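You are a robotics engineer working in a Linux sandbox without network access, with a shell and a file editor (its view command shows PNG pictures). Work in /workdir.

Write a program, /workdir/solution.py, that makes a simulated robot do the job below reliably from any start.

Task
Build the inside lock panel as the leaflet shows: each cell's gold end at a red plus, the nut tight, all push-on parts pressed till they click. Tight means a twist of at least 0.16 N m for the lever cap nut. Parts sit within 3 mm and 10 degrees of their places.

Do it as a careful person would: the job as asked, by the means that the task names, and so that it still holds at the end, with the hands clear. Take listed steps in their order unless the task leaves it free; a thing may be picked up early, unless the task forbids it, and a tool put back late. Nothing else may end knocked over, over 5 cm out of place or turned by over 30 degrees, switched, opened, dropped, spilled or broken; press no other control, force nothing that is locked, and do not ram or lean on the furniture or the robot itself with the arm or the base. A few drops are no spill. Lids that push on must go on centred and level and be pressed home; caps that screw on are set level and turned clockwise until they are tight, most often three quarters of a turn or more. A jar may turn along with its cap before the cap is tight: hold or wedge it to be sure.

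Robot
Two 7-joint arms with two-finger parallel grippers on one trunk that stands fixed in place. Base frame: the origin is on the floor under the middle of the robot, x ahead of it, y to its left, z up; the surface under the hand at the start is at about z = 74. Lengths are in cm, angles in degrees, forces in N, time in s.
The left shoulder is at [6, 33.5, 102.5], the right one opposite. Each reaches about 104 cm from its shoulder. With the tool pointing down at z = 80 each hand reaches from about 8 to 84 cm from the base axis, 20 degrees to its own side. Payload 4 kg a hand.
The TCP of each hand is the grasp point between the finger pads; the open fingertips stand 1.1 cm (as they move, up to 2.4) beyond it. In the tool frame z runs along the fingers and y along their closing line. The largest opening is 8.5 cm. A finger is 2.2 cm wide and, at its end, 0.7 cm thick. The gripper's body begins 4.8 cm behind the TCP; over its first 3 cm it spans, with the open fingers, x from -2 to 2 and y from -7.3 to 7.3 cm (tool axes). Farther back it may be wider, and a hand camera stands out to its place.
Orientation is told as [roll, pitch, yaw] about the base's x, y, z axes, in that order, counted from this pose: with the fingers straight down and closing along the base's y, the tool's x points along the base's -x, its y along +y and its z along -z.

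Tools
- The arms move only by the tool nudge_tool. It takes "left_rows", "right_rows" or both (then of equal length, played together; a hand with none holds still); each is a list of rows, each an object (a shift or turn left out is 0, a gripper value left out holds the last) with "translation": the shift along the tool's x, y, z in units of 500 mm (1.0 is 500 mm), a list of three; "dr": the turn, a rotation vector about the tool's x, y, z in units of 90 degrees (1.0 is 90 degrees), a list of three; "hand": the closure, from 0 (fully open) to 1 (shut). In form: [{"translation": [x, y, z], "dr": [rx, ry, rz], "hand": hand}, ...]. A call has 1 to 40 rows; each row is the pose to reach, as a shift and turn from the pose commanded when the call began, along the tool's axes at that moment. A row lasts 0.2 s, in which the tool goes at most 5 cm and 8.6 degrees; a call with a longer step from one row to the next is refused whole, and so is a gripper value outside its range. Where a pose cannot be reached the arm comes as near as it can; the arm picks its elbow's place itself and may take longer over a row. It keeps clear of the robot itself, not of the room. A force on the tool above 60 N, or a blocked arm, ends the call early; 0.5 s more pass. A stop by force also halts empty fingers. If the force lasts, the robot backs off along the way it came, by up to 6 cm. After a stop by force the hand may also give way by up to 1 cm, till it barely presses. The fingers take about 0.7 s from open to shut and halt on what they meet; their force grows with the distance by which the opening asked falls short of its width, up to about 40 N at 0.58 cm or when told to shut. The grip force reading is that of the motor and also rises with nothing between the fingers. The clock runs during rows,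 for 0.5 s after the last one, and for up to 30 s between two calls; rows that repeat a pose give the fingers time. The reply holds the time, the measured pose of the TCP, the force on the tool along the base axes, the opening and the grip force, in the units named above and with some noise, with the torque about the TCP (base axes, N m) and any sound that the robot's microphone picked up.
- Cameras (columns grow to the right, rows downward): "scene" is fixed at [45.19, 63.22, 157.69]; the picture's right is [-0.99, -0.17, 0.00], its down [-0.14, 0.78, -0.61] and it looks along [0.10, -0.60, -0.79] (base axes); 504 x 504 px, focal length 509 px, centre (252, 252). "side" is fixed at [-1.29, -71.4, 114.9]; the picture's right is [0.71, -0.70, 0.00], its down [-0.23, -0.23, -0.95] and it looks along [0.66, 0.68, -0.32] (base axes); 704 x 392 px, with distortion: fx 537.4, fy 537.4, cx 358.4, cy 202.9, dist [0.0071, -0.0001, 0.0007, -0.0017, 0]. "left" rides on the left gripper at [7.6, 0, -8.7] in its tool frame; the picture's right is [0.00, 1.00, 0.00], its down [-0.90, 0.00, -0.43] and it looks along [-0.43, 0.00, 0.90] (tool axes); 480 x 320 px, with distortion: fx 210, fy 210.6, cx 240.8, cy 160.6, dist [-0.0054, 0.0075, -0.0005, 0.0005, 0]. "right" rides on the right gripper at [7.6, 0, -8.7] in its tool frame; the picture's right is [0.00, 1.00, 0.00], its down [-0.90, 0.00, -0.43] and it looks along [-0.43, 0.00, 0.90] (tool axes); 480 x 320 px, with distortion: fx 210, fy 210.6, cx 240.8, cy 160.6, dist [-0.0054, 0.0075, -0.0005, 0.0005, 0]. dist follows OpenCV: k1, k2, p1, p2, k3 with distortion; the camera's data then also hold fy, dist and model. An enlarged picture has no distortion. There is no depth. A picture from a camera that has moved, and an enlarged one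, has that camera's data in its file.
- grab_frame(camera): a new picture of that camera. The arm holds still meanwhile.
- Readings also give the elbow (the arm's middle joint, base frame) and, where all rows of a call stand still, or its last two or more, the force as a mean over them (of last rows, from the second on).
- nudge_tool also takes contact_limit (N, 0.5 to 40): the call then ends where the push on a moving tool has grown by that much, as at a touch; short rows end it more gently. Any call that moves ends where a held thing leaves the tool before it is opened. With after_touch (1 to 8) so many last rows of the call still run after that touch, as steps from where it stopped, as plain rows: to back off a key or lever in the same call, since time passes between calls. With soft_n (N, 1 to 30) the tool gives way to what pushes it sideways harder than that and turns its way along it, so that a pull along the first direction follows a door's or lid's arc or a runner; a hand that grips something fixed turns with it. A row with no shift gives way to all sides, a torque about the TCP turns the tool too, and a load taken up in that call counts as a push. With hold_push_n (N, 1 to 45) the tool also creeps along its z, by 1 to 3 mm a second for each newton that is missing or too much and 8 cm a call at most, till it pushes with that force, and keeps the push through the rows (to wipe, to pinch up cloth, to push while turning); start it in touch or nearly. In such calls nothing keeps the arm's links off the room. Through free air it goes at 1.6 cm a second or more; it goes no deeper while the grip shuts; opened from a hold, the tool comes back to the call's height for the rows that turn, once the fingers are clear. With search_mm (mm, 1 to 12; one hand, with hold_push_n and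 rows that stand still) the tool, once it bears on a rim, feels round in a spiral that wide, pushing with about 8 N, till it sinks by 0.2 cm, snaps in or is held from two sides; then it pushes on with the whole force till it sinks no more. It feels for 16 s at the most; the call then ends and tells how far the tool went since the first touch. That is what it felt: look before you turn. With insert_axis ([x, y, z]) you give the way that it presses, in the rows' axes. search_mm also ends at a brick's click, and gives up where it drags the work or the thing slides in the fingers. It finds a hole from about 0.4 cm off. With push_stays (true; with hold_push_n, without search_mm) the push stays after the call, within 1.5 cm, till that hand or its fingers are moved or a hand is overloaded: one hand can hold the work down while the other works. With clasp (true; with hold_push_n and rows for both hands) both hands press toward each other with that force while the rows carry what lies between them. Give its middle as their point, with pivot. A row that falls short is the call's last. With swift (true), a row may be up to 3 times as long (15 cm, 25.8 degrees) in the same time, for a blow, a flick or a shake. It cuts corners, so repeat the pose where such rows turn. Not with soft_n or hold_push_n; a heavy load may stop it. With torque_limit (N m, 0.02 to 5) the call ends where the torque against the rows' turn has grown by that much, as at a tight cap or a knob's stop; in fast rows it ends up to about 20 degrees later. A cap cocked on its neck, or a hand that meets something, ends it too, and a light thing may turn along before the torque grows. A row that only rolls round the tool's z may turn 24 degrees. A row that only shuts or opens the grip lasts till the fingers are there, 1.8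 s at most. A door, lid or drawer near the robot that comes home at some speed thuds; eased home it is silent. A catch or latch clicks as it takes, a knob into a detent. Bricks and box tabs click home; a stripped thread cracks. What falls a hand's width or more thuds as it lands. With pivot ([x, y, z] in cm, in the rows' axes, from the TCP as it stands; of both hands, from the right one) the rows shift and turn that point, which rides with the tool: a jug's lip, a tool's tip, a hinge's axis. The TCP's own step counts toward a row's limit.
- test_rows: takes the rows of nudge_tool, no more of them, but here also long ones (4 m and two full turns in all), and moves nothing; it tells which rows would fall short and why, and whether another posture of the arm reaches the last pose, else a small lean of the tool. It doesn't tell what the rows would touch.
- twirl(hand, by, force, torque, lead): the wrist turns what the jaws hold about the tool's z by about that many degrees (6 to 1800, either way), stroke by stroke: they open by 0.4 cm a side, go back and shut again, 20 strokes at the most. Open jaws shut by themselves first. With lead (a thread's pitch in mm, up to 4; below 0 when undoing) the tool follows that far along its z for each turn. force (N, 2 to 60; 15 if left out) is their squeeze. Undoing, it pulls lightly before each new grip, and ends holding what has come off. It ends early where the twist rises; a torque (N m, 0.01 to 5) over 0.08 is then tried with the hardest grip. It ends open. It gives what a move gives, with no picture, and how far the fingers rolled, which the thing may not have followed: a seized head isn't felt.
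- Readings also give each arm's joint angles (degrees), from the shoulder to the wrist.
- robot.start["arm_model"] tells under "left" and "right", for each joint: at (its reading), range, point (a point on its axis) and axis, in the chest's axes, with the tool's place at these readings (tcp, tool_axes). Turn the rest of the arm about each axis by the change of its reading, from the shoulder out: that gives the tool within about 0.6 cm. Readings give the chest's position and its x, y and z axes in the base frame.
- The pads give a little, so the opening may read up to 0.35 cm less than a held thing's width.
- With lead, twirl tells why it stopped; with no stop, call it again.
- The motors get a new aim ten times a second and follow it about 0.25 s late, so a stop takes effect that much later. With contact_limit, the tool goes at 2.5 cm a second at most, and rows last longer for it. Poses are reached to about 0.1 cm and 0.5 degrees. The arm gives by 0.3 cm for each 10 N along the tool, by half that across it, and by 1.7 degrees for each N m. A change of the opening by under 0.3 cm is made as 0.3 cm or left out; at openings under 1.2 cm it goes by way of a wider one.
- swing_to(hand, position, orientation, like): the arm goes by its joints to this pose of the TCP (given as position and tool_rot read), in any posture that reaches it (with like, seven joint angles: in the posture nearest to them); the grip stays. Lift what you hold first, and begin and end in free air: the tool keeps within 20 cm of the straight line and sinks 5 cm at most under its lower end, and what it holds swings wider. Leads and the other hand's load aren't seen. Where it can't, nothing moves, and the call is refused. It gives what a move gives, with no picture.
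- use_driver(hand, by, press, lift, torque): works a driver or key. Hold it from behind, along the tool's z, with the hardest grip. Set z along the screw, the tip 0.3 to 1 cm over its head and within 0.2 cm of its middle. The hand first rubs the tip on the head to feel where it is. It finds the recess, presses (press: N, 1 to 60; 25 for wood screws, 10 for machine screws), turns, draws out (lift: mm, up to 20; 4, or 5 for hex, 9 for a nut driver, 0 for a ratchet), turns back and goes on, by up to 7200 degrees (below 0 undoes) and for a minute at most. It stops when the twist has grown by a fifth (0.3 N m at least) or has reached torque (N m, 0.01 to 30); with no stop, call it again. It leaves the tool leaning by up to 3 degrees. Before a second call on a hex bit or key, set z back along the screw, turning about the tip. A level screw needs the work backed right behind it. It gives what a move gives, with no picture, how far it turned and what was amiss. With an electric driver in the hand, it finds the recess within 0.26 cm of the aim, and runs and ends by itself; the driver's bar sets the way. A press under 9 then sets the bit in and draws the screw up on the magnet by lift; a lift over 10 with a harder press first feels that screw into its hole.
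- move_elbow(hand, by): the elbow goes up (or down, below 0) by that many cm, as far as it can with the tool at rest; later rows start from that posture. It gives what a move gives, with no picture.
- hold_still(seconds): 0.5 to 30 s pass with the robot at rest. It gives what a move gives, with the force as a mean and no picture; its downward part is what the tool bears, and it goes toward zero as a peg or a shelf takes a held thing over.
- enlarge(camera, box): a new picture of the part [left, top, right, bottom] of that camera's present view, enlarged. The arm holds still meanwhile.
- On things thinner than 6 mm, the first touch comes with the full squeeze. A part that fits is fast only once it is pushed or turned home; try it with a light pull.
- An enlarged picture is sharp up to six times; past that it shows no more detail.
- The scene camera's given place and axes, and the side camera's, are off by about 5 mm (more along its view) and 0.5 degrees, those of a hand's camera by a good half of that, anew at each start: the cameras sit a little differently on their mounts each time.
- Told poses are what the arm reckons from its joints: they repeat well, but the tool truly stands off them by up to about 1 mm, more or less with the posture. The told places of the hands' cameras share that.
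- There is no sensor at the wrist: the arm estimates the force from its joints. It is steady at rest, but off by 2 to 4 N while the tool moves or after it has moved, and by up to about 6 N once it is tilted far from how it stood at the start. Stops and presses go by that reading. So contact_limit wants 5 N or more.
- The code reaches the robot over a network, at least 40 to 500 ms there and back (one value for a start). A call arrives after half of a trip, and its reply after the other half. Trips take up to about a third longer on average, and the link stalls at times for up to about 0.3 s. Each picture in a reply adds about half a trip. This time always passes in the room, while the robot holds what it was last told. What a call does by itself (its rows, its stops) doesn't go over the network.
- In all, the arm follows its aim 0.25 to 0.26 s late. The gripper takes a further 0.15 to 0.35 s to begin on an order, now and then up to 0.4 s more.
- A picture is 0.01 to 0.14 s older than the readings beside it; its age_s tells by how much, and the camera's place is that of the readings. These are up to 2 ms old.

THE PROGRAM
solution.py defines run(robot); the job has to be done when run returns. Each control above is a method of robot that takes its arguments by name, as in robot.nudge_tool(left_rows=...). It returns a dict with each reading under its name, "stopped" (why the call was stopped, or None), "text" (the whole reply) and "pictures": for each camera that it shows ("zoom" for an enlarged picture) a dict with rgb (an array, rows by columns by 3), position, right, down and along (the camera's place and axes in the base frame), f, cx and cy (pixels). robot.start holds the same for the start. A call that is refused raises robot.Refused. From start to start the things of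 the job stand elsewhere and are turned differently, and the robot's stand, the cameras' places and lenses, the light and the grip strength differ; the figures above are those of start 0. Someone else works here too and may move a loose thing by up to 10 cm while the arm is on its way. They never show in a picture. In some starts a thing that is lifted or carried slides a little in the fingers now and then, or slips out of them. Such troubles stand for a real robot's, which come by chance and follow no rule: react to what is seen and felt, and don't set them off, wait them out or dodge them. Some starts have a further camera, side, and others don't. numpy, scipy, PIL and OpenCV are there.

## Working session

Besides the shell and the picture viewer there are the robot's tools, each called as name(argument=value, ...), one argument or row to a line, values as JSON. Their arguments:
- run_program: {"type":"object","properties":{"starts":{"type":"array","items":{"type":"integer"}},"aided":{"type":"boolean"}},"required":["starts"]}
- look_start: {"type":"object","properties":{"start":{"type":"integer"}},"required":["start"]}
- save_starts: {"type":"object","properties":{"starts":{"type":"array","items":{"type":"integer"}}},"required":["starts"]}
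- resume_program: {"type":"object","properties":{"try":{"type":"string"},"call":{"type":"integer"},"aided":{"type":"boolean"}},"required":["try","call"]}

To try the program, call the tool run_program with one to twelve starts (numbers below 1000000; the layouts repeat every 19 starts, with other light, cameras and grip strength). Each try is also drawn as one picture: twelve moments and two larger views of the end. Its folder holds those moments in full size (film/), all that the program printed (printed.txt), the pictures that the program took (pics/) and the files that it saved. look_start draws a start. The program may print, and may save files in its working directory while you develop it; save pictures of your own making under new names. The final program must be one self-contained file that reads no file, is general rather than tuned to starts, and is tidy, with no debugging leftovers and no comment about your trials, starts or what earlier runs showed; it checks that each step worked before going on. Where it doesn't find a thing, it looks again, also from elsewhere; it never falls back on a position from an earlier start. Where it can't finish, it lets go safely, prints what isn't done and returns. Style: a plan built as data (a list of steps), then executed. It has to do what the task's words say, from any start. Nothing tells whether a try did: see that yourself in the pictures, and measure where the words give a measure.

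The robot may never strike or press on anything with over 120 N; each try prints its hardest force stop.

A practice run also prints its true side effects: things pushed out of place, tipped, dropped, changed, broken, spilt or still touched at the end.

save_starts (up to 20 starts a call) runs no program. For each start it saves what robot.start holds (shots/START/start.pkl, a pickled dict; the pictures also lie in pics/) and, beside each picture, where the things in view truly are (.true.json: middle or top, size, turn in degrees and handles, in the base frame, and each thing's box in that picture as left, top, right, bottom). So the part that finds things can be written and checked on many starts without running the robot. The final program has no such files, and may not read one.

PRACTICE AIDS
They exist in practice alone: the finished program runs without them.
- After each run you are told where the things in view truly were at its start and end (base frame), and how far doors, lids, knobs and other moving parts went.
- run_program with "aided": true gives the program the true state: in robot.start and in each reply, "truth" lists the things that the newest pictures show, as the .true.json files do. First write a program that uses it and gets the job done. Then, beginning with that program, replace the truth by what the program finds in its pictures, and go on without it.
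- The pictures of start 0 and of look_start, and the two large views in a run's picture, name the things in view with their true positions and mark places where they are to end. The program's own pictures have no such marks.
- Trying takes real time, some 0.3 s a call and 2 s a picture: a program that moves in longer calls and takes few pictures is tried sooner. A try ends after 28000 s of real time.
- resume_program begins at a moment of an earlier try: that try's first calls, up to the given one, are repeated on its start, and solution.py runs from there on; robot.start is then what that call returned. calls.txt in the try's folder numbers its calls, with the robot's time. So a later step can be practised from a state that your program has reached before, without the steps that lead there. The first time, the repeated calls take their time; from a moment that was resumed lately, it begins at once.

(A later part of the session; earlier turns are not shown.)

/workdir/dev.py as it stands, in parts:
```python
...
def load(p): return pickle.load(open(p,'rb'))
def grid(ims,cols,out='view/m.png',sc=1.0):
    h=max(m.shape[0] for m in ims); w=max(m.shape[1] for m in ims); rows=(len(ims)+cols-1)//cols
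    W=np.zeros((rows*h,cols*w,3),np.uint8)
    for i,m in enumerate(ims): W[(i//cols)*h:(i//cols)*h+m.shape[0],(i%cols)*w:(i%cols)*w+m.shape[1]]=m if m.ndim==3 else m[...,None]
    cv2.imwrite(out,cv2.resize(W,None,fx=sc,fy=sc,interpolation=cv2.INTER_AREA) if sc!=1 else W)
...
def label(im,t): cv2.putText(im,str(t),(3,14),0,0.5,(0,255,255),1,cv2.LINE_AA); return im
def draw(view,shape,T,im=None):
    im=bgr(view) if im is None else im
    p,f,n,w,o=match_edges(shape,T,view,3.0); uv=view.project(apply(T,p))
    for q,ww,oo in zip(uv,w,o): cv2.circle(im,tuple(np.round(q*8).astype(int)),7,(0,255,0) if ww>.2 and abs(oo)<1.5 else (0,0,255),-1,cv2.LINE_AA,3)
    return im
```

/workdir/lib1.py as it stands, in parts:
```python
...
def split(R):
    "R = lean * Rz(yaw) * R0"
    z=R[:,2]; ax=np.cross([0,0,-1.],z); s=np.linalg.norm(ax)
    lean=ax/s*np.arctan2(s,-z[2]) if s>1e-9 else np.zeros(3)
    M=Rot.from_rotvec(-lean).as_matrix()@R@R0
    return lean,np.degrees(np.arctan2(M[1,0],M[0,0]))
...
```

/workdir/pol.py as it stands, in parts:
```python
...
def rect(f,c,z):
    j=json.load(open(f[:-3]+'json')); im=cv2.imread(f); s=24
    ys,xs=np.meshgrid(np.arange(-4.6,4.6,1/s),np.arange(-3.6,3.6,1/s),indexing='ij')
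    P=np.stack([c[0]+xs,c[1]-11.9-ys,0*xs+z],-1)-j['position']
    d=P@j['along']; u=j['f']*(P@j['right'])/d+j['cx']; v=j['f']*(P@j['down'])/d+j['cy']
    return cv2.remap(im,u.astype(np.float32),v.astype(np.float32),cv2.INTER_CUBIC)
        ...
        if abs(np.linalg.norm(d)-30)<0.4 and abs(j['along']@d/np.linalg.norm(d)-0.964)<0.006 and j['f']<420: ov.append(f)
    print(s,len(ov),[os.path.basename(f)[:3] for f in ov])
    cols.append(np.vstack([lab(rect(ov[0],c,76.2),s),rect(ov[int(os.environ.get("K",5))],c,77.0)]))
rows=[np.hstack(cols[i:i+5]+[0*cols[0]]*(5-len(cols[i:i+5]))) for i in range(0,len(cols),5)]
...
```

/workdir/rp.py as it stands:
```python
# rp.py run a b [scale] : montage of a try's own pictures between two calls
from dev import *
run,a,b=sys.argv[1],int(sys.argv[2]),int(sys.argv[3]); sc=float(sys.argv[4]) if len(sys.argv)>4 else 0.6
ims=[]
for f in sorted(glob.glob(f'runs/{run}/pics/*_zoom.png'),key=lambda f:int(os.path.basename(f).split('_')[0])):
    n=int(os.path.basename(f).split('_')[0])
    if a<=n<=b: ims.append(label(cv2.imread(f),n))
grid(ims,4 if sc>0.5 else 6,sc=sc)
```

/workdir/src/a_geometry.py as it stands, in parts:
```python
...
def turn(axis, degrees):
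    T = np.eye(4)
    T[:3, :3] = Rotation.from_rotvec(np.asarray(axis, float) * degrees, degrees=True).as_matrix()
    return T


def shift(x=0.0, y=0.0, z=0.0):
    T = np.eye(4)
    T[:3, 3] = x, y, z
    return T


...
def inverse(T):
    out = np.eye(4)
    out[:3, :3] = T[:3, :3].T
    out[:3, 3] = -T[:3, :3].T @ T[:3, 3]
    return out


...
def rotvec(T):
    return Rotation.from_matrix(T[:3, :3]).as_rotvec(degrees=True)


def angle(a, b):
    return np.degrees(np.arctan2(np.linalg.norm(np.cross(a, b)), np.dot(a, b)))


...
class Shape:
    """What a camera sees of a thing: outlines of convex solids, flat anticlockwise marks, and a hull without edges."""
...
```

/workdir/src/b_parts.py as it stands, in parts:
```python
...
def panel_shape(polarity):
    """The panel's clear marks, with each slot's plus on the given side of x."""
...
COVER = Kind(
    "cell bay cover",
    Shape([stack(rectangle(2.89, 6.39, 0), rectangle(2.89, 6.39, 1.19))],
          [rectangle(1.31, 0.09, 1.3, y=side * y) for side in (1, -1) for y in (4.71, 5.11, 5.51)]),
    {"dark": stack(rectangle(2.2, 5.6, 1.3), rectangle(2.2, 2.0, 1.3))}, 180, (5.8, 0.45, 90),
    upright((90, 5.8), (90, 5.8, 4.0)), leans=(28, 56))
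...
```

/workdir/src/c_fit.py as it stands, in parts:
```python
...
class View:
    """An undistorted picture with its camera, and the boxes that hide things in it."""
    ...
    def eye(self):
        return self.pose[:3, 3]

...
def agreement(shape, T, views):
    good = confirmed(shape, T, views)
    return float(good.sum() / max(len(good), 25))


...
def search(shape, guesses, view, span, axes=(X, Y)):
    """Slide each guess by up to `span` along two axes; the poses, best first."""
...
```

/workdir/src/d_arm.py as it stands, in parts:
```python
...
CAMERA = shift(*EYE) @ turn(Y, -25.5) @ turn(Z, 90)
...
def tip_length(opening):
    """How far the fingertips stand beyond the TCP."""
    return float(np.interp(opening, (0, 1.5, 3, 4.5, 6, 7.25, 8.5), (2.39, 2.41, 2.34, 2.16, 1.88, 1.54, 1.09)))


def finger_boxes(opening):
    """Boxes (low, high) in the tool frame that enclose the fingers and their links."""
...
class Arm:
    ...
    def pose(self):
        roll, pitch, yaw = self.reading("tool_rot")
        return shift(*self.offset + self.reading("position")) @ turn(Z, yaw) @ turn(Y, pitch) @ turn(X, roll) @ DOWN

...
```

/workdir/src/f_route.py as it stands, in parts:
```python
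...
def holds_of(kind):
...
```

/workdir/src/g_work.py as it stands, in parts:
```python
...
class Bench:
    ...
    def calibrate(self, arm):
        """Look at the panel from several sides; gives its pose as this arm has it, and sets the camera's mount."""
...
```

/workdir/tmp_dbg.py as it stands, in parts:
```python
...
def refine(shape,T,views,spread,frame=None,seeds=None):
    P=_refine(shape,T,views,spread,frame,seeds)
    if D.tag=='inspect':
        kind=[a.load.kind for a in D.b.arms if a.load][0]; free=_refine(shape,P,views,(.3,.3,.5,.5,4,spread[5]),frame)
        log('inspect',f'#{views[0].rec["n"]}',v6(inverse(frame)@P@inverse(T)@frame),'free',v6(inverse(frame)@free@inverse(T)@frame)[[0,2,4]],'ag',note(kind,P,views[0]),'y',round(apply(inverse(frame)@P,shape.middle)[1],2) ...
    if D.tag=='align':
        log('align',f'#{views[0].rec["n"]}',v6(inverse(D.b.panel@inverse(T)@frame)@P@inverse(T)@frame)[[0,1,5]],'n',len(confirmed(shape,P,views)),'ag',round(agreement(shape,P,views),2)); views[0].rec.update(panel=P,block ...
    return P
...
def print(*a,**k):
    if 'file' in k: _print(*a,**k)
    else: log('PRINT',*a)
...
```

run_program(
  starts=[146,147,148,149,150,151,152,153,154,155],
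)

```text
start 146: the program ran to its end; ended at 1593 s after 858 calls; force stops 0; side effects: none; picture: runs/047_start146/film.png
truly, at the start (base frame, cm): large trim ring middle [75.6, 12.1, 74.4], turned 29.0 degrees; medium trim ring middle [49.4, 18.3, 74.4], turned -116.0 degrees; small trim ring middle [47.4, 27.9, 74.4], turned -57.0 degrees; paddle lever middle [58.9, 22.8, 75.2], turned 146.0 degrees; battery cell middle [59.9, -28.5, 74.7], turned 31.0 degrees; battery cell middle [52.5, -34.7, 75.3], turned -90.0 degrees; battery cell middle [63.4, -37.9, 74.7], turned -107.0 degrees; battery cell middle [57.6, -56.3, 74.7], turned -41.0 degrees; lever cap nut middle [77.6, 3.6, 74.7], turned 66.0 degrees; turn piece middle [76.1, -10.9, 75.0], turned -149.0 degrees; privacy button middle [52.4, -1.4, 74.8], turned -163.0 degrees; lamp lens middle [45.6, -36.9, 74.6], turned -152.0 degrees; radio module middle [44.4, -44.7, 74.5], turned -49.0 degrees; cell bay cover middle [76.7, -37.5, 74.6], turned -37.0 degrees; cell rest middle [52.5, -37.0, 74.5], turned -90.0 degrees; inside panel shell middle [64.0, -5.0, 78.1], turned -90.0 degrees
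truly, at the end (base frame, cm): large trim ring middle [64.0, -3.8, 77.9], turned 67.0 degrees; medium trim ring middle [64.0, 1.8, 77.9], turned 160.0 degrees; small trim ring middle [64.1, 6.6, 77.9], turned -140.0 degrees; paddle lever middle [59.7, -3.7, 79.5], turned -91.0 degrees; battery cell middle [64.0, -14.1, 76.6], turned 90.0 degrees; battery cell middle [64.0, -19.5, 76.6], turned 90.0 degrees; battery cell middle [64.0, -15.9, 76.6], turned 90.0 degrees; battery cell middle [64.0, -17.8, 76.6], turned -90.0 degrees; lever cap nut middle [64.0, -3.8, 81.4], turned 56.0 degrees; turn piece middle [64.1, 1.8, 79.4], turned -90.0 degrees; privacy button middle [64.1, 6.6, 79.1], turned 157.0 degrees; lamp lens middle [64.1, 10.1, 78.2], turned -153.0 degrees; radio module middle [64.0, -10.8, 76.7], turned -89.0 degrees; cell bay cover middle [63.9, -14.6, 77.9], turned 90.0 degrees; cell rest middle [52.5, -37.0, 74.5], turned -90.0 degrees

start 147: the program ran to its end; ended at 1449 s after 731 calls; force stops 0; side effects: none; picture: runs/047_start147/film.png
truly, at the start (base frame, cm): large trim ring middle [41.1, -6.3, 74.4], turned 119.0 degrees; medium trim ring middle [47.5, 31.5, 74.4], turned -116.0 degrees; small trim ring middle [54.1, 15.3, 74.4], turned 75.0 degrees; paddle lever middle [63.2, 9.2, 75.2], turned -166.0 degrees; battery cell middle [41.5, -19.6, 74.7], turned 30.0 degrees; battery cell middle [37.7, -32.9, 75.3], turned -81.0 degrees; battery cell middle [39.9, -42.1, 75.3], turned -90.0 degrees; battery cell middle [50.9, -55.1, 74.7], turned -129.0 degrees; lever cap nut middle [53.7, 21.2, 74.7], turned 81.0 degrees; turn piece middle [41.1, 6.2, 75.0], turned -112.0 degrees; privacy button middle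 [66.8, -12.8, 74.8], turned -97.0 degrees; lamp lens middle [64.4, -4.8, 74.6], turned 86.0 degrees; radio module middle [66.5, -21.1, 74.5], turned 78.0 degrees; cell bay cover middle [52.4, -43.5, 74.6], turned 167.0 degrees; cell rest middle [39.9, -39.8, 74.5], turned -90.0 degrees; inside panel shell middle [54.0, -10.0, 78.1], turned -90.0 degrees
truly, at the end (base frame, cm): large trim ring middle [54.0, -8.9, 77.9], turned 98.0 degrees; medium trim ring middle [54.1, -3.2, 77.9], turned 123.0 degrees; small trim ring middle [54.1, 1.6, 77.9], turned 13.0 degrees; paddle lever middle [49.7, -8.8, 79.5], turned -91.0 degrees; battery cell middle [54.0, -21.1, 76.6], turned 90.0 degrees; battery cell middle [54.1, -19.3, 76.6], turned -90.0 degrees; battery cell middle [54.0, -24.7, 76.6], turned 89.0 degrees; battery cell middle [54.0, -22.9, 76.6], turned -90.0 degrees; lever cap nut middle [54.0, -8.8, 81.4], turned -12.0 degrees; turn piece middle [54.1, -3.2, 79.4], turned -90.0 degrees; privacy button middle [54.1, 1.6, 79.1], turned 80.0 degrees; lamp lens middle [54.1, 5.1, 78.2], turned 145.0 degrees; radio module middle [54.0, -15.8, 76.7], turned -90.0 degrees; cell bay cover middle [54.0, -19.6, 77.9], turned -90.0 degrees; cell rest middle [39.9, -39.8, 74.5], turned -90.0 degrees

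start 148: the program ran to its end; ended at 1423 s after 700 calls; force stops 0; side effects: none; picture: runs/047_start148/film.png
truly, at the start (base frame, cm): large trim ring middle [37.3, 3.5, 74.4], turned -137.0 degrees; medium trim ring middle [42.1, 27.2, 74.4], turned -147.0 degrees; small trim ring middle [57.9, 19.7, 74.4], turned -9.0 degrees; paddle lever middle [49.3, 38.9, 75.2], turned 145.0 degrees; battery cell middle [44.3, -24.2, 74.7], turned 72.0 degrees; battery cell middle [37.2, -29.2, 74.7], turned -178.0 degrees; battery cell middle [50.5, -43.7, 75.1], turned -83.0 degrees; battery cell middle [50.8, -51.9, 74.7], turned 95.0 degrees; lever cap nut middle [43.9, 13.4, 74.7], turned 159.0 degrees; turn piece middle [66.1, 33.0, 75.0], turned -134.0 degrees; privacy button middle [48.7, 21.8, 74.8], turned -91.0 degrees; lamp lens middle [43.8, -4.0, 74.6], turned -115.0 degrees; radio module middle [66.3, -8.8, 74.5], turned -99.0 degrees; cell bay cover middle [62.4, -31.8, 74.6], turned 103.0 degrees; inside panel shell middle [54.0, -5.0, 78.1], turned -90.0 degrees; cell rest middle [45.0, -41.1, 74.5], turned -79.0 degrees
truly, at the end (base frame, cm): large trim ring middle [54.0, -3.9, 77.9], turned 163.0 degrees; medium trim ring middle [54.1, 1.7, 77.9], turned 133.0 degrees; small trim ring middle [54.1, 6.5, 77.9], turned -88.0 degrees; paddle lever middle [49.7, -3.7, 79.5], turned -92.0 degrees; battery cell middle [54.0, -16.0, 76.6], turned 90.0 degrees; battery cell middle [54.0, -19.6, 76.6], turned 90.0 degrees; battery cell middle [54.0, -14.2, 76.6], turned -90.0 degrees; battery cell middle [54.0, -17.8, 76.6], turned -91.0 degrees; lever cap nut middle [54.0, -3.8, 81.4], turned 120.0 degrees; turn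 piece middle [54.1, 1.8, 79.4], turned -90.0 degrees; privacy button middle [54.1, 6.6, 79.1], turned -171.0 degrees; lamp lens middle [54.1, 10.1, 78.2], turned -55.0 degrees; radio module middle [54.0, -10.8, 76.7], turned -91.0 degrees; cell bay cover middle [53.9, -14.6, 77.9], turned -90.0 degrees; cell rest middle [45.0, -41.1, 74.5], turned -79.0 degrees

start 149: the program ran to its end; ended at 1592 s after 822 calls; force stops 0; side effects: none; picture: runs/047_start149/film.png
truly, at the start (base frame, cm): large trim ring middle [51.2, 24.6, 74.4], turned -141.0 degrees; medium trim ring middle [45.6, 41.2, 74.4], turned 62.0 degrees; small trim ring middle [39.3, 2.0, 74.4], turned -17.0 degrees; paddle lever middle [61.2, 33.3, 75.2], turned 146.0 degrees; battery cell middle [38.0, -20.1, 74.7], turned 150.0 degrees; battery cell middle [53.9, -35.9, 74.7], turned 23.0 degrees; battery cell middle [36.9, -40.6, 74.7], turned -153.0 degrees; battery cell middle [49.1, -48.4, 75.0], turned -102.0 degrees; lever cap nut middle [64.1, -10.5, 74.7], turned -7.0 degrees; turn piece middle [44.7, 28.7, 75.0], turned 177.0 degrees; privacy button middle [65.7, -18.3, 74.8], turned 30.0 degrees; lamp lens middle [67.6, 11.4, 74.6], turned 44.0 degrees; radio module middle [42.8, 21.3, 74.5], turned 13.0 degrees; cell bay cover middle [64.7, -34.2, 74.6], turned 76.0 degrees; inside panel shell middle [54.0, -5.0, 78.1], turned -90.0 degrees; cell rest middle [44.8, -38.5, 74.5], turned -97.0 degrees
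truly, at the end (base frame, cm): large trim ring middle [54.0, -3.8, 77.9], turned 139.0 degrees; medium trim ring middle [54.1, 1.7, 77.9], turned -38.0 degrees; small trim ring middle [54.1, 6.6, 77.9], turned 23.0 degrees; paddle lever middle [49.7, -3.7, 79.5], turned -92.0 degrees; battery cell middle [54.0, -16.1, 76.6], turned 89.0 degrees; battery cell middle [54.0, -17.9, 76.6], turned -90.0 degrees; battery cell middle [54.0, -19.7, 76.6], turned 89.0 degrees; battery cell middle [54.0, -14.3, 76.6], turned -90.0 degrees; lever cap nut middle [54.0, -3.8, 81.4], turned 120.0 degrees; turn piece middle [54.1, 1.8, 79.4], turned -90.0 degrees; privacy button middle [54.1, 6.6, 79.1], turned 70.0 degrees; lamp lens middle [54.1, 10.1, 78.2], turned -37.0 degrees; radio module middle [54.0, -10.9, 76.7], turned -90.0 degrees; cell bay cover middle [53.9, -14.6, 77.9], turned 90.0 degrees; cell rest middle [44.8, -38.5, 74.5], turned -97.0 degrees
Trouble: the right hand was stopped on its way: stopped (right hand): the held thing left the tool; the commanded pose is now the measured one.
Trouble: the cell bay cover is not where it was seen.
Trouble: the cell bay cover does not go onto its seat.
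Trouble: the right hand was stopped on its way: stopped (right hand): the held thing left the tool; the commanded pose is now the measured one.

start 150: the program ran to its end; ended at 1448 s after 773 calls; force stops 0; side effects: none; picture: runs/047_start150/film.png
truly, at the start (base frame, cm): large trim ring middle [44.5, 24.9, 74.4], turned -76.0 degrees; medium trim ring middle [37.5, 30.9, 74.4], turned -154.0 degrees; small trim ring middle [39.0, 37.5, 74.4], turned -177.0 degrees; paddle lever middle [58.7, 37.5, 75.2], turned -113.0 degrees; battery cell middle [38.9, -1.7, 74.7], turned 70.0 degrees; battery cell middle [35.9, -20.4, 74.7], turned 15.0 degrees; battery cell middle [49.4, -23.6, 75.1], turned -128.0 degrees; battery cell middle [34.2, -33.2, 74.7], turned 30.0 degrees; lever cap nut middle [64.7, 26.6, 74.7], turned 100.0 degrees; turn piece middle [35.9, 14.4, 75.0], turned -123.0 degrees; privacy button middle [46.4, 10.1, 74.8], turned 8.0 degrees; lamp lens middle [67.4, -8.0, 74.6], turned -177.0 degrees; radio module middle [66.7, 16.9, 74.5], turned -98.0 degrees; cell bay cover middle [58.6, -28.8, 74.6], turned -112.0 degrees; cell rest middle [44.3, -24.4, 74.5], turned -99.0 degrees; inside panel shell middle [54.0, 10.0, 78.1], turned -90.0 degrees
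truly, at the end (base frame, cm): large trim ring middle [54.0, 11.3, 77.9], turned -172.0 degrees; medium trim ring middle [54.1, 16.9, 77.9], turned 85.0 degrees; small trim ring middle [54.1, 21.7, 77.9], turned 142.0 degrees; paddle lever middle [49.7, 11.3, 79.5], turned -91.0 degrees; battery cell middle [54.0, -1.0, 76.6], turned 90.0 degrees; battery cell middle [54.0, -4.6, 76.6], turned 90.0 degrees; battery cell middle [54.0, 0.9, 76.6], turned -89.0 degrees; battery cell middle [54.0, -2.7, 76.6], turned -90.0 degrees; lever cap nut middle [54.0, 11.3, 81.4], turned 91.0 degrees; turn piece middle [54.0, 16.9, 79.4], turned -91.0 degrees; privacy button middle [54.1, 21.7, 79.1], turned -73.0 degrees; lamp lens middle [54.1, 25.2, 78.2], turned 21.0 degrees; radio module middle [54.0, 4.3, 76.7], turned 90.0 degrees; cell bay cover middle [53.9, 0.5, 77.9], turned -90.0 degrees; cell rest middle [44.3, -24.4, 74.5], turned -99.0 degrees
Trouble: the left hand was stopped on its way: stopped in row 6 (left hand): the held thing left the tool; the commanded pose is now the measured one.

start 151: the program ran to its end; ended at 1694 s after 862 calls; force stops 0; side effects: none; picture: runs/047_start151/film.png
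truly, at the start (base frame, cm): large trim ring middle [41.2, 32.0, 74.4], turned -65.0 degrees; medium trim ring middle [29.6, 38.3, 74.4], turned -155.0 degrees; small trim ring middle [46.2, 38.5, 74.4], turned -82.0 degrees; paddle lever middle [56.4, 8.8, 75.2], turned 142.0 degrees; battery cell middle [35.0, -22.1, 74.7], turned 128.0 degrees; battery cell middle [37.1, -33.8, 75.3], turned -85.0 degrees; battery cell middle [27.6, -32.0, 74.7], turned -2.0 degrees; battery cell middle [27.1, -40.1, 74.7], turned 51.0 degrees; lever cap nut middle [33.6, 23.0, 74.7], turned -115.0 degrees; turn piece middle [32.3, 3.7, 75.0], turned 168.0 degrees; privacy button middle [61.8, 18.7, 74.8], turned 151.0 degrees; lamp lens middle [27.6, -7.3, 74.6], turned -27.0 degrees; radio module middle [28.6, -20.4, 74.5], turned 149.0 degrees; cell bay cover middle [53.6, -39.4, 74.6], turned 45.0 degrees; inside panel shell middle [44.0, 0.0, 78.1], turned -90.0 degrees; cell rest middle [37.3, -36.1, 74.5], turned -85.0 degrees
truly, at the end (base frame, cm): large trim ring middle [44.1, 1.2, 77.9], turned -163.0 degrees; medium trim ring middle [44.1, 6.7, 77.9], turned -153.0 degrees; small trim ring middle [44.1, 11.6, 77.9], turned 157.0 degrees; paddle lever middle [39.7, 1.2, 79.5], turned -91.0 degrees; battery cell middle [44.0, -12.9, 76.6], turned -90.0 degrees; battery cell middle [44.0, -14.7, 76.6], turned 90.0 degrees; battery cell middle [44.0, -11.1, 76.6], turned 89.0 degrees; battery cell middle [44.0, -9.2, 76.6], turned -90.0 degrees; lever cap nut middle [44.0, 1.2, 81.4], turned -105.0 degrees; turn piece middle [44.1, 6.8, 79.4], turned 90.0 degrees; privacy button middle [44.1, 11.6, 79.1], turned 132.0 degrees; lamp lens middle [44.1, 15.1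, 78.2], turned -48.0 degrees; radio module middle [44.0, -5.8, 76.7], turned -90.0 degrees; cell bay cover middle [43.9, -9.6, 77.9], turned 89.0 degrees; cell rest middle [37.3, -36.1, 74.5], turned -85.0 degrees
Trouble: the cell is not where it was seen.
Trouble: the left hand was stopped on its way: stopped in row 2 (left hand): the held thing left the tool; the commanded pose is now the measured one.
Trouble: the paddle lever has slipped from the fingers.

start 152: the program ran to its end; ended at 1627 s after 922 calls; force stops 0; side effects: none; picture: runs/047_start152/film.png
truly, at the start (base frame, cm): large trim ring middle [56.0, -0.9, 74.4], turned 81.0 degrees; medium trim ring middle [49.5, 19.0, 74.4], turned 29.0 degrees; small trim ring middle [74.5, 3.7, 74.4], turned -90.0 degrees; paddle lever middle [72.3, 30.4, 75.2], turned 141.0 degrees; battery cell middle [53.7, -15.4, 74.7], turned -114.0 degrees; battery cell middle [45.1, -24.7, 74.7], turned 12.0 degrees; battery cell middle [45.8, -33.1, 74.7], turned -165.0 degrees; battery cell middle [61.5, -31.8, 74.7], turned 9.0 degrees; lever cap nut middle [52.3, 11.9, 74.7], turned 144.0 degrees; turn piece middle [58.3, 24.3, 75.0], turned -163.0 degrees; privacy button middle [61.1, 37.2, 74.8], turned 13.0 degrees; lamp lens middle [60.5, -23.4, 74.6], turned 117.0 degrees; radio module middle [77.2, -15.4, 74.5], turned 127.0 degrees; cell bay cover middle [68.0, -33.7, 74.6], turned 93.0 degrees; cell rest middle [52.5, -32.0, 74.5], turned -90.0 degrees; inside panel shell middle [64.0, 0.0, 78.1], turned -90.0 degrees
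truly, at the end (base frame, cm): large trim ring middle [64.1, 1.3, 77.9], turned 1.0 degrees; medium trim ring middle [64.1, 6.9, 77.9], turned -56.0 degrees; small trim ring middle [64.1, 11.7, 77.9], turned -151.0 degrees; paddle lever middle [59.7, 1.3, 79.5], turned -91.0 degrees; battery cell middle [64.0, -9.2, 76.6], turned -90.0 degrees; battery cell middle [64.0, -11.0, 76.6], turned 90.0 degrees; battery cell middle [64.0, -12.7, 76.6], turned -90.0 degrees; battery cell middle [64.0, -14.5, 76.6], turned -90.0 degrees; lever cap nut middle [64.0, 1.3, 81.4], turned 65.0 degrees; turn piece middle [64.1, 6.9, 79.4], turned -90.0 degrees; privacy button middle [64.1, 11.7, 79.1], turned -88.0 degrees; lamp lens middle [64.1, 15.2, 78.2], turned 97.0 degrees; radio module middle [64.0, -5.7, 76.7], turned 89.0 degrees; cell bay cover middle [63.9, -9.5, 77.9], turned -90.0 degrees; cell rest middle [52.5, -32.0, 74.5], turned -90.0 degrees
Trouble: the right hand was stopped on its way: stopped (right hand): the held thing left the tool; the commanded pose is now the measured one.
Trouble: the cell is not where it was seen.
Trouble: the left hand was stopped on its way: stopped (left hand): the held thing left the tool; the commanded pose is now the measured one.

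start 153: the program ran to its end; ended at 1389 s after 753 calls; force stops 0; side effects: none; picture: runs/047_start153/film.png
truly, at the start (base frame, cm): large trim ring middle [48.0, 29.3, 74.4], turned -72.0 degrees; medium trim ring middle [50.0, 39.0, 74.4], turned 8.0 degrees; small trim ring middle [68.7, -5.2, 74.4], turned -87.0 degrees; paddle lever middle [63.6, 20.1, 75.2], turned 87.0 degrees; battery cell middle [41.4, -17.8, 74.7], turned 154.0 degrees; battery cell middle [59.0, -33.1, 74.7], turned 11.0 degrees; battery cell middle [41.0, -40.8, 75.1], turned 87.0 degrees; battery cell middle [54.1, -42.6, 74.7], turned 38.0 degrees; lever cap nut middle [81.7, 26.4, 74.7], turned -125.0 degrees; turn piece middle [43.6, 13.9, 75.0], turned -121.0 degrees; privacy button middle [49.4, -18.6, 74.8], turned -46.0 degrees; lamp lens middle [68.9, -14.4, 74.6], turned 104.0 degrees; radio module middle [71.5, 2.5, 74.5], turned -69.0 degrees; cell bay cover middle [70.0, -27.5, 74.6], turned -118.0 degrees; inside panel shell middle [59.0, -5.0, 78.1], turned -90.0 degrees; cell rest middle [46.1, -37.4, 74.5], turned -91.0 degrees
truly, at the end (base frame, cm): large trim ring middle [59.0, -3.8, 77.9], turned -115.0 degrees; medium trim ring middle [59.1, 1.7, 77.9], turned -93.0 degrees; small trim ring middle [59.1, 6.5, 77.9], turned -19.0 degrees; paddle lever middle [54.7, -3.8, 79.5], turned -91.0 degrees; battery cell middle [59.0, -19.7, 76.6], turned 90.0 degrees; battery cell middle [59.0, -17.8, 76.6], turned -90.0 degrees; battery cell middle [59.0, -16.1, 76.6], turned 90.0 degrees; battery cell middle [59.0, -14.3, 76.6], turned -90.0 degrees; lever cap nut middle [59.0, -3.9, 81.4], turned 153.0 degrees; turn piece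 middle [59.1, 1.7, 79.4], turned -90.0 degrees; privacy button middle [59.1, 6.5, 79.1], turned -47.0 degrees; lamp lens middle [59.1, 10.0, 78.2], turned 163.0 degrees; radio module middle [59.0, -10.9, 76.7], turned -89.0 degrees; cell bay cover middle [58.9, -14.7, 77.9], turned -90.0 degrees; cell rest middle [46.1, -37.4, 74.5], turned -91.0 degrees

start 154: the program ran to its end; ended at 1284 s after 723 calls; force stops 0; side effects: none; picture: runs/047_start154/film.png
truly, at the start (base frame, cm): large trim ring middle [50.5, 31.2, 74.4], turned -106.0 degrees; medium trim ring middle [64.8, 17.6, 74.4], turned -98.0 degrees; small trim ring middle [58.4, 26.8, 74.4], turned 14.0 degrees; paddle lever middle [45.5, 19.1, 75.2], turned 0.0 degrees; battery cell middle [41.5, -23.0, 74.7], turned -154.0 degrees; battery cell middle [41.1, -30.8, 74.7], turned 164.0 degrees; battery cell middle [45.6, -48.8, 75.3], turned 90.0 degrees; battery cell middle [40.5, -55.4, 74.7], turned 53.0 degrees; lever cap nut middle [72.4, 6.1, 74.7], turned -136.0 degrees; turn piece middle [48.6, -24.1, 75.0], turned 19.0 degrees; privacy button middle [70.7, -12.2, 74.8], turned -51.0 degrees; lamp lens middle [46.5, -5.8, 74.6], turned 43.0 degrees; radio module middle [45.6, 6.4, 74.5], turned -128.0 degrees; cell bay cover middle [54.0, -59.0, 74.6], turned -160.0 degrees; cell rest middle [47.5, -42.0, 74.5], turned -90.0 degrees; inside panel shell middle [59.0, -10.0, 78.1], turned -90.0 degrees
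truly, at the end (base frame, cm): large trim ring middle [59.1, -8.8, 77.9], turned 174.0 degrees; medium trim ring middle [59.1, -3.2, 77.9], turned -177.0 degrees; small trim ring middle [59.2, 1.6, 77.9], turned -67.0 degrees; paddle lever middle [54.7, -8.7, 79.5], turned -91.0 degrees; battery cell middle [59.0, -22.8, 76.6], turned -91.0 degrees; battery cell middle [59.0, -19.2, 76.6], turned -90.0 degrees; battery cell middle [59.0, -24.6, 76.6], turned 90.0 degrees; battery cell middle [59.0, -21.0, 76.6], turned 89.0 degrees; lever cap nut middle [59.0, -8.8, 81.4], turned -93.0 degrees; turn piece middle [59.1, -3.2, 79.4], turned 90.0 degrees; privacy button middle [59.1, 1.6, 79.1], turned 108.0 degrees; lamp lens middle [59.1, 5.1, 78.2], turned 103.0 degrees; radio module middle [59.0, -15.8, 76.7], turned -92.0 degrees; cell bay cover middle [58.9, -19.6, 77.9], turned -91.0 degrees; cell rest middle [47.5, -42.0, 74.5], turned -90.0 degrees

start 155: the program ran to its end; ended at 1705 s after 875 calls; force stops 0; side effects: none; picture: runs/047_start155/film.png
truly, at the start (base frame, cm): large trim ring middle [63.9, 35.3, 74.4], turned 91.0 degrees; medium trim ring middle [44.9, 23.8, 74.4], turned -135.0 degrees; small trim ring middle [52.4, 37.7, 74.4], turned 113.0 degrees; paddle lever middle [74.3, 42.0, 75.2], turned 65.0 degrees; battery cell middle [47.6, -7.7, 74.7], turned -32.0 degrees; battery cell middle [41.5, -14.7, 74.7], turned 119.0 degrees; battery cell middle [58.0, -33.5, 74.7], turned -80.0 degrees; battery cell middle [41.0, -31.0, 74.7], turned 27.0 degrees; lever cap nut middle [59.0, 28.1, 74.7], turned 147.0 degrees; turn piece middle [54.6, 45.7, 75.0], turned 37.0 degrees; privacy button middle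 [44.5, 0.6, 74.8], turned -158.0 degrees; lamp lens middle [47.0, 32.1, 74.6], turned -34.0 degrees; radio module middle [76.8, -20.3, 74.5], turned -7.0 degrees; cell bay cover middle [61.4, -24.4, 74.6], turned -90.0 degrees; cell rest middle [47.5, -27.0, 74.5], turned -90.0 degrees; inside panel shell middle [59.0, 5.0, 78.1], turned -90.0 degrees
truly, at the end (base frame, cm): large trim ring middle [59.0, 6.2, 77.9], turned -33.0 degrees; medium trim ring middle [59.1, 11.7, 77.9], turned 145.0 degrees; small trim ring middle [59.2, 16.6, 77.9], turned -8.0 degrees; paddle lever middle [54.7, 6.2, 79.5], turned -91.0 degrees; battery cell middle [59.0, -9.7, 76.6], turned 89.0 degrees; battery cell middle [59.0, -4.3, 76.6], turned -90.0 degrees; battery cell middle [59.0, -7.9, 76.6], turned -91.0 degrees; battery cell middle [59.0, -6.0, 76.6], turned 90.0 degrees; lever cap nut middle [59.0, 6.2, 81.4], turned -34.0 degrees; turn piece middle [59.1, 11.8, 79.4], turned 90.0 degrees; privacy button middle [59.1, 16.6, 79.1], turned -118.0 degrees; lamp lens middle [59.1, 20.1, 78.2], turned -114.0 degrees; radio module middle [59.0, -0.8, 76.7], turned 89.0 degrees; cell bay cover middle [58.9, -4.6, 77.9], turned -90.0 degrees; cell rest middle [47.5, -27.0, 74.5], turned -90.0 degrees
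Trouble: the left hand was stopped on its way: stopped in row 3 (left hand): the held thing left the tool; the commanded pose is now the measured one.
Trouble: the radio module lay awkwardly, and is put down elsewhere.
```

```bash
cd /workdir && cp solution.py /tmp/sol_047.py && rm -rf src_bak_047 && cp -r src src_bak_047 && cat > e_tmp.py <<'E'
s=open('pol.py').read()
s=s.replace('rect(ov[int(os.environ.get("K",5))],c,77.0)','max((rect(f,c,77.0) for f in ov),key=lambda m:((m[...,1]>1.4*m[...,2].astype(float)+10)&(m[...,1]>m[...,0])).sum())').replace("    print(s,len(ov),[os.path.basename(f)[:3] for f in ov])\n","    if 'V' in os.environ: print(s,[os.path.basename(f)[:3] for f in ov])\n")
open('pol.py','w').write(s)
E
./py e_tmp.py; rm e_tmp.py; V=1 ./py pol.py 047 149:54:-5; ./py pol.py 047 146:64:-5 147:54:-10 148:54:-5 149:54:-5 150:54:10 151:44:0 152:64:0 153:59:-5 154:59:-10 155:59:5; cp view/m.png view/pol.png
```

```text
149 ['075', '155', '229', '254', '305', '357', '405', '544', '577', '609', '643', '689', '735', '795', '827']
```

View /workdir/view/pol.png

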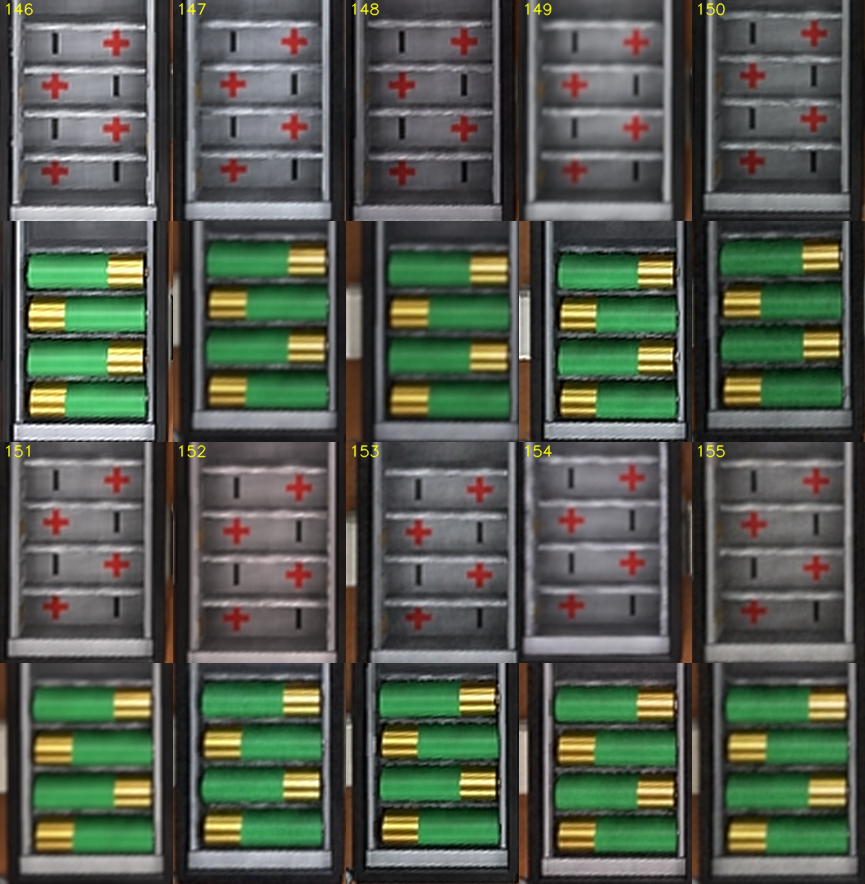

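```bash
cd /workdir && ./py rp.py 047_start149 406 543 0.42; ls runs/047_start149/pics/*_zoom.png | awk -F/ '{print $4+0}' | awk '$1>405 && $1<544' | wc -l
```

```text
24
```

View /workdir/view/m.png

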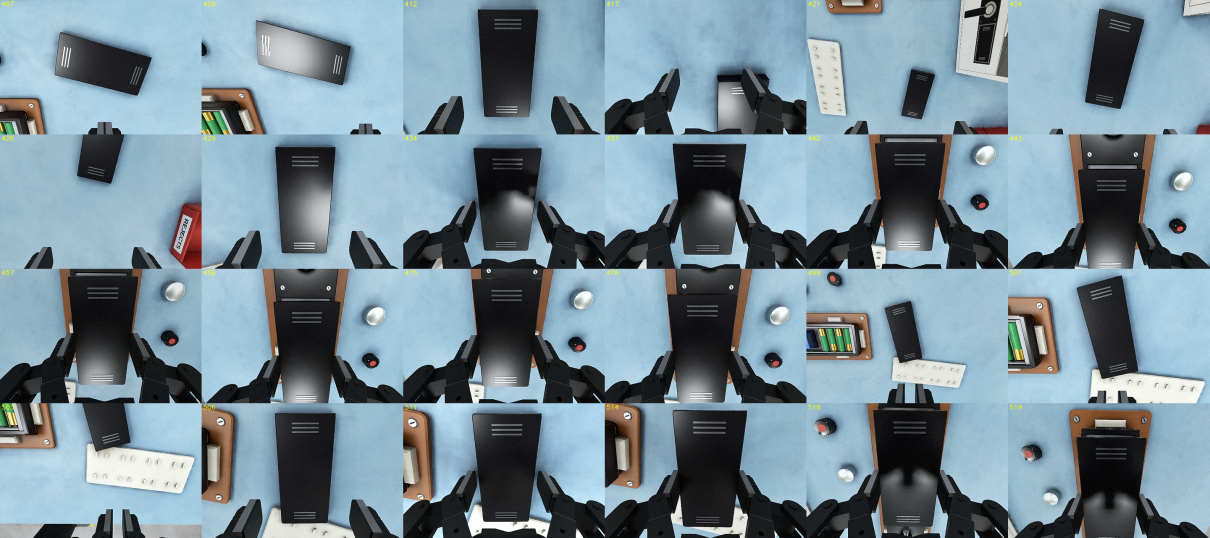

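```bash
cd /workdir && cat > cv149.py <<'E'
from dev import *
import json
np.set_printoptions(precision=2,suppress=True)
ims=[]
for n in (437,442,457,475,514,518):
    j=json.load(open(f'runs/047_start149/pics/{n:03d}_zoom.json')); j['rgb']=cv2.imread(f'runs/047_start149/pics/{n:03d}_zoom.png')[...,::-1]
    v=View(j,np.eye(4)); tool=v.pose@inverse(CAMERA); v.blockers=[(tool,*b) for b in finger_boxes(5.8)]
    h=holds_of(COVER)[0]; best=None
    for pitch in (-8,-4,0,4,8):
        pads=tool@shift(z=tip_length(5.8)-0.4)
        T=pads@turn(Y,pitch)@inverse(pads)@tool@inverse(h.tool)
        T=search(COVER.shape,[T],v,1.0,pads[:3,:2].T)[0]
        for _ in range(3): T=refine(COVER.shape,T,[v],(0.5,0.5,0.5,2,6,3),pads)
        a=agreement(COVER.shape,T,[v])
        if best is None or a>best[0]: best=(a,T)
    a,T=best; D=inverse(tool)@T@h.tool
    print(n,round(a,2),D[:3,3],rotvec(D),'tool tilt',round(angle(tool[:3,2],-Z),1),'cover tilt',round(angle(T[:3,2],Z),1))
    ims.append(label(draw(v,COVER.shape,T),n))
grid(ims,3,sc=0.8)
E
./py cv149.py; sed -n 441,478p runs/047_start149/calls.txt | awk '{printf "%s:%s:%s ",$1,$2,substr($4,1,3)}'
```

```text
437 0.72 [0.1  0.3  0.33] [-0.17 -0.8   0.04] tool tilt 0.4 cover tilt 0.6
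442 0.64 [0.37 0.07 0.4 ] [-0.63  2.67 -0.1 ] tool tilt 0.1 cover tilt 2.7
457 0.75 [0.22 0.28 0.4 ] [-0.29  3.3  -0.38] tool tilt 1.0 cover tilt 4.3
475 0.56 [0.39 0.14 0.41] [-0.87  1.89 -1.02] tool tilt 0.9 cover tilt 2.5
514 0.83 [0.49 0.26 0.15] [-0.32 -1.3   0.59] tool tilt 0.4 cover tilt 1.5
518 0.78 [0.71 0.28 0.01] [-0.77 -3.01  0.27] tool tilt 0.2 cover tilt 3.0
441:754.2:nud 442:755.2:nud 443:756.2:nud 444:757.2:nud 445:758.3:nud 446:759.3:nud 447:760.3:nud 448:762.0:nud 449:763.0:nud 450:767.2:swi 451:768.2:nud 452:769.7:nud 453:771.5:nud 454:773.2:swi 455:773.3:enl 456:777.6:swi 457:777.7:enl 458:780.3:nud 459:780.4:enl 460:783.3:nud 461:785.0:swi 462:785.1:enl 463:786.5:nud 464:787.5:nud 465:788.5:nud 466:790.8:nud 467:790.9:enl 468:793.0:nud 469:794.4:nud 470:794.5:enl 471:795.9:nud 472:802.8:swi 473:803.9:nud 474:804.0:enl 475:804.2:enl 476:806.1:nud 477:807.2:nud 478:808.2:nud 
```

View /workdir/view/m.png

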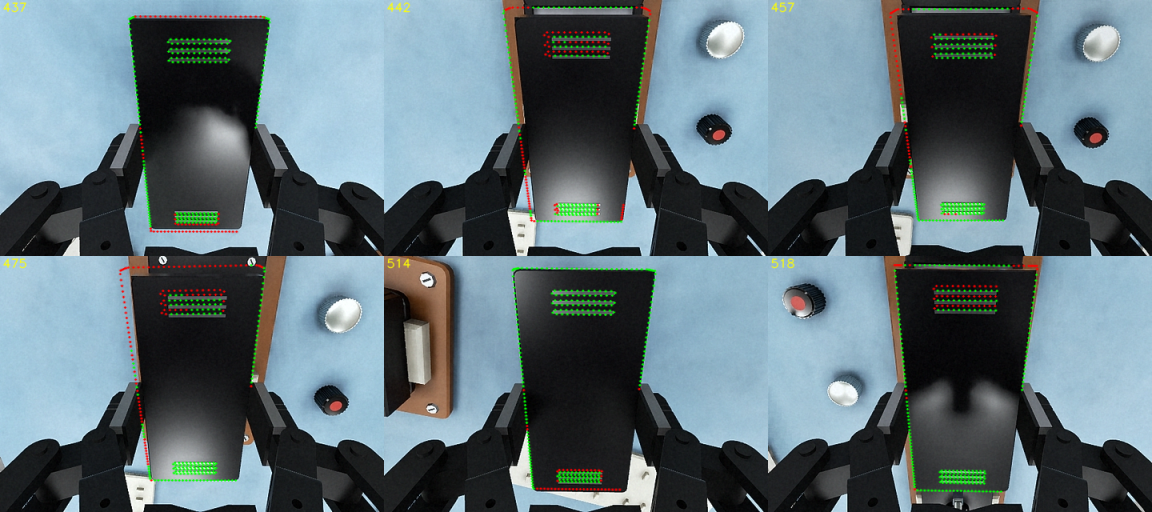

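```bash
cd /workdir && cat > cv149.py <<'E'
from dev import *
import json
np.set_printoptions(precision=2,suppress=True)
def V(run,n,mount=np.eye(4),w=5.8):
    j=json.load(open(f'runs/{run}/pics/{n:03d}_zoom.json')); j['rgb']=cv2.imread(f'runs/{run}/pics/{n:03d}_zoom.png')[...,::-1]
    v=View(j,mount); v.tool=v.told@inverse(CAMERA); v.blockers=[(v.tool,*b) for b in finger_boxes(w)]; return v
run='047_start149'
ns=sorted(int(os.path.basename(f).split('_')[0]) for f in glob.glob(f'runs/{run}/pics/*_zoom.png'))
pan=shift(54,-5,74); cal=[n for n in ns if 8<n<24]; print(cal)
pan,mount,sh=calibrate(panel_shape([-1,1,-1,1]),pan,[V(run,n,w=8.5) for n in cal[-7:-1]]); print(pan[:3,3],np.round(sh,2),mount[:3,3],rotvec(mount))
ribs=Shape(marks=COVER.shape.marks); h=holds_of(COVER)[0]; ims=[]
for seq in ((437,442,457,475),(514,518)):
  load=inverse(h.tool)
  for n in seq:
    v=V(run,n,mount); pads=v.tool@shift(z=tip_length(5.8)-0.4); T=v.tool@load
    seeds=search(COVER.shape,[T],v,0.5,pads[:3,:2].T); T=refine(COVER.shape,T,[v],(0.3,0.3,0.05,0.5,2,3),pads,seeds); load=inverse(v.tool)@T
    D=load@h.tool; best=None
    for pitch in (-6,-3,0,3,6):
        R=pads@turn(Y,pitch)@inverse(pads)@v.tool@inverse(h.tool); R=search(ribs,[R],v,0.6,pads[:3,:2].T)[0]
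        for _ in range(2): R=refine(ribs,R,[v],(0.5,0.5,0.1,0.5,6,3),pads)
        a=agreement(ribs,R,[v])
        if best is None or a>best[0]: best=(a,R)
    E=inverse(v.tool)@best[1]@h.tool
    print(n,'as program',round(agreement(COVER.shape,T,[v]),2),D[:3,3],rotvec(D),'| ribs',round(best[0],2),E[:3,3],rotvec(E))
    ims.append(label(draw(v,COVER.shape,T),n))
grid(ims,3,sc=0.8)
E
./py cv149.py
```

```text
[9, 12, 14, 16, 19, 21]
[53.96 -5.03 73.99] [0.83 1.   1.   0.92 0.96] [-0.22  0.26 -0.3 ] [-0.43 -0.18 -0.24]
437 as program 0.97 [-0.08  0.04 -0.04] [ 0.11 -0.27  0.11] | ribs 1.0 [-0.09  0.04 -0.  ] [ 0.07 -0.54  0.13]
442 as program 0.6 [0.38 0.06 0.03] [0.29 0.36 1.02] | ribs 0.91 [ 0.   -0.02  0.12] [-0.14  2.48 -0.54]
457 as program 0.71 [0.4  0.08 0.06] [ 0.38 -0.43  0.53] | ribs 0.82 [0.03 0.09 0.05] [-0.09  3.51  0.04]
475 as program 0.66 [ 0.4  -0.08  0.06] [ 0.37 -0.54 -0.13] | ribs 0.76 [0.02 0.09 0.09] [0.04 3.5  0.17]
514 as program 0.42 [-0.29 -0.01 -0.06] [0.01 0.84 0.64] | ribs 0.98 [ 0.32  0.02 -0.14] [-0.14 -4.53  0.14]
518 as program 0.52 [-0.51  0.01 -0.1 ] [0.05 0.34 0.45] | ribs 0.98 [ 0.32  0.02 -0.15] [-0.14 -4.45  0.12]
```

View /workdir/view/m.png

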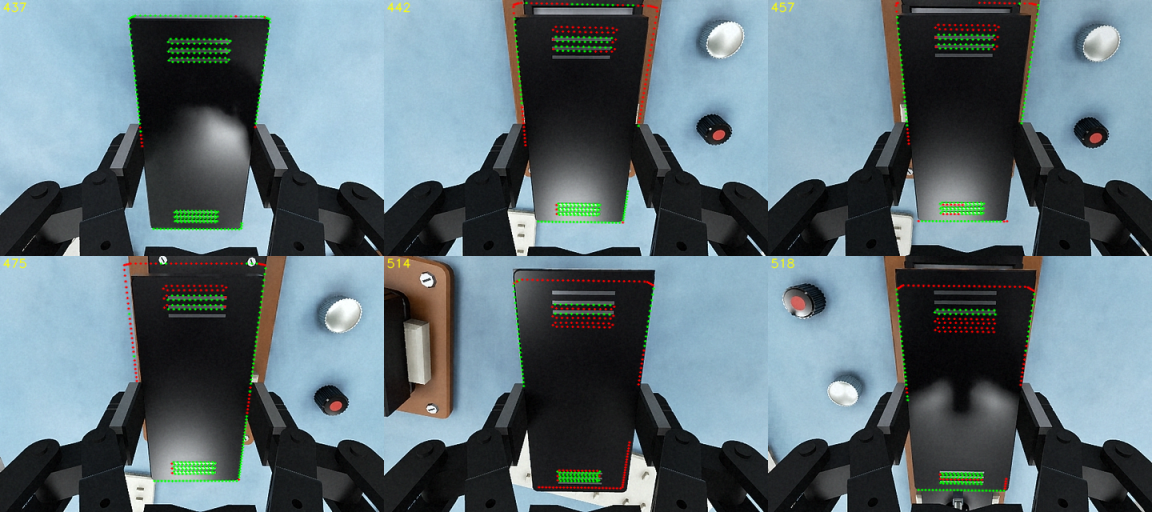

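```bash
cd /workdir && grep -n "inspect\|def refine\|_refine\|rec.update" debug.py | cut -c1-220; sed -n 60,70p debug.py | cut -c1-260
```

```text
48:    view=view or D.view; view.rec.update(kind=kind.name,P=T); return round(agreement(kind.shape,T,[view]),2)
64:_refine=refine
65:def refine(shape,T,views,spread,frame=None,seeds=None):
66:    P=_refine(shape,T,views,spread,frame,seeds)
67:    if D.tag=='inspect':
68:        kind=[a.load.kind for a in D.b.arms if a.load][0]; free=_refine(shape,P,views,(.3,.3,.5,.5,4,spread[5]),frame)
69:        log('inspect',f'#{views[0].rec["n"]}',v6(inverse(frame)@P@inverse(T)@frame),'free',v6(inverse(frame)@free@inverse(T)@frame)[[0,2,4]],'ag',note(kind,P,views[0]),'y',round(apply(inverse(frame)@P,shape.middle)[1]
71:        log('align',f'#{views[0].rec["n"]}',v6(inverse(D.b.panel@inverse(T)@frame)@P@inverse(T)@frame)[[0,1,5]],'n',len(confirmed(shape,P,views)),'ag',round(agreement(shape,P,views),2)); views[0].rec.update(panel=P,bl
83:for n in('confirm','inspect','align'): wrapm(Builder,n)
def measure(kind,T,view,*a,**k):
    P,s=_measure(kind,T,view,*a,**k)
    if D.tag=='confirm': note(kind,P,view); log('confirm',f'#{view.rec["n"]}',(P-T)[:3,3],round(s,2))
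    return P,s
_refine=refine
def refine(shape,T,views,spread,frame=None,seeds=None):
    P=_refine(shape,T,views,spread,frame,seeds)
    if D.tag=='inspect':
        kind=[a.load.kind for a in D.b.arms if a.load][0]; free=_refine(shape,P,views,(.3,.3,.5,.5,4,spread[5]),frame)
        log('inspect',f'#{views[0].rec["n"]}',v6(inverse(frame)@P@inverse(T)@frame),'free',v6(inverse(frame)@free@inverse(T)@frame)[[0,2,4]],'ag',note(kind,P,views[0]),'y',round(apply(inverse(frame)@P,shape.middle)[1],2))
    if D.tag=='align':
```

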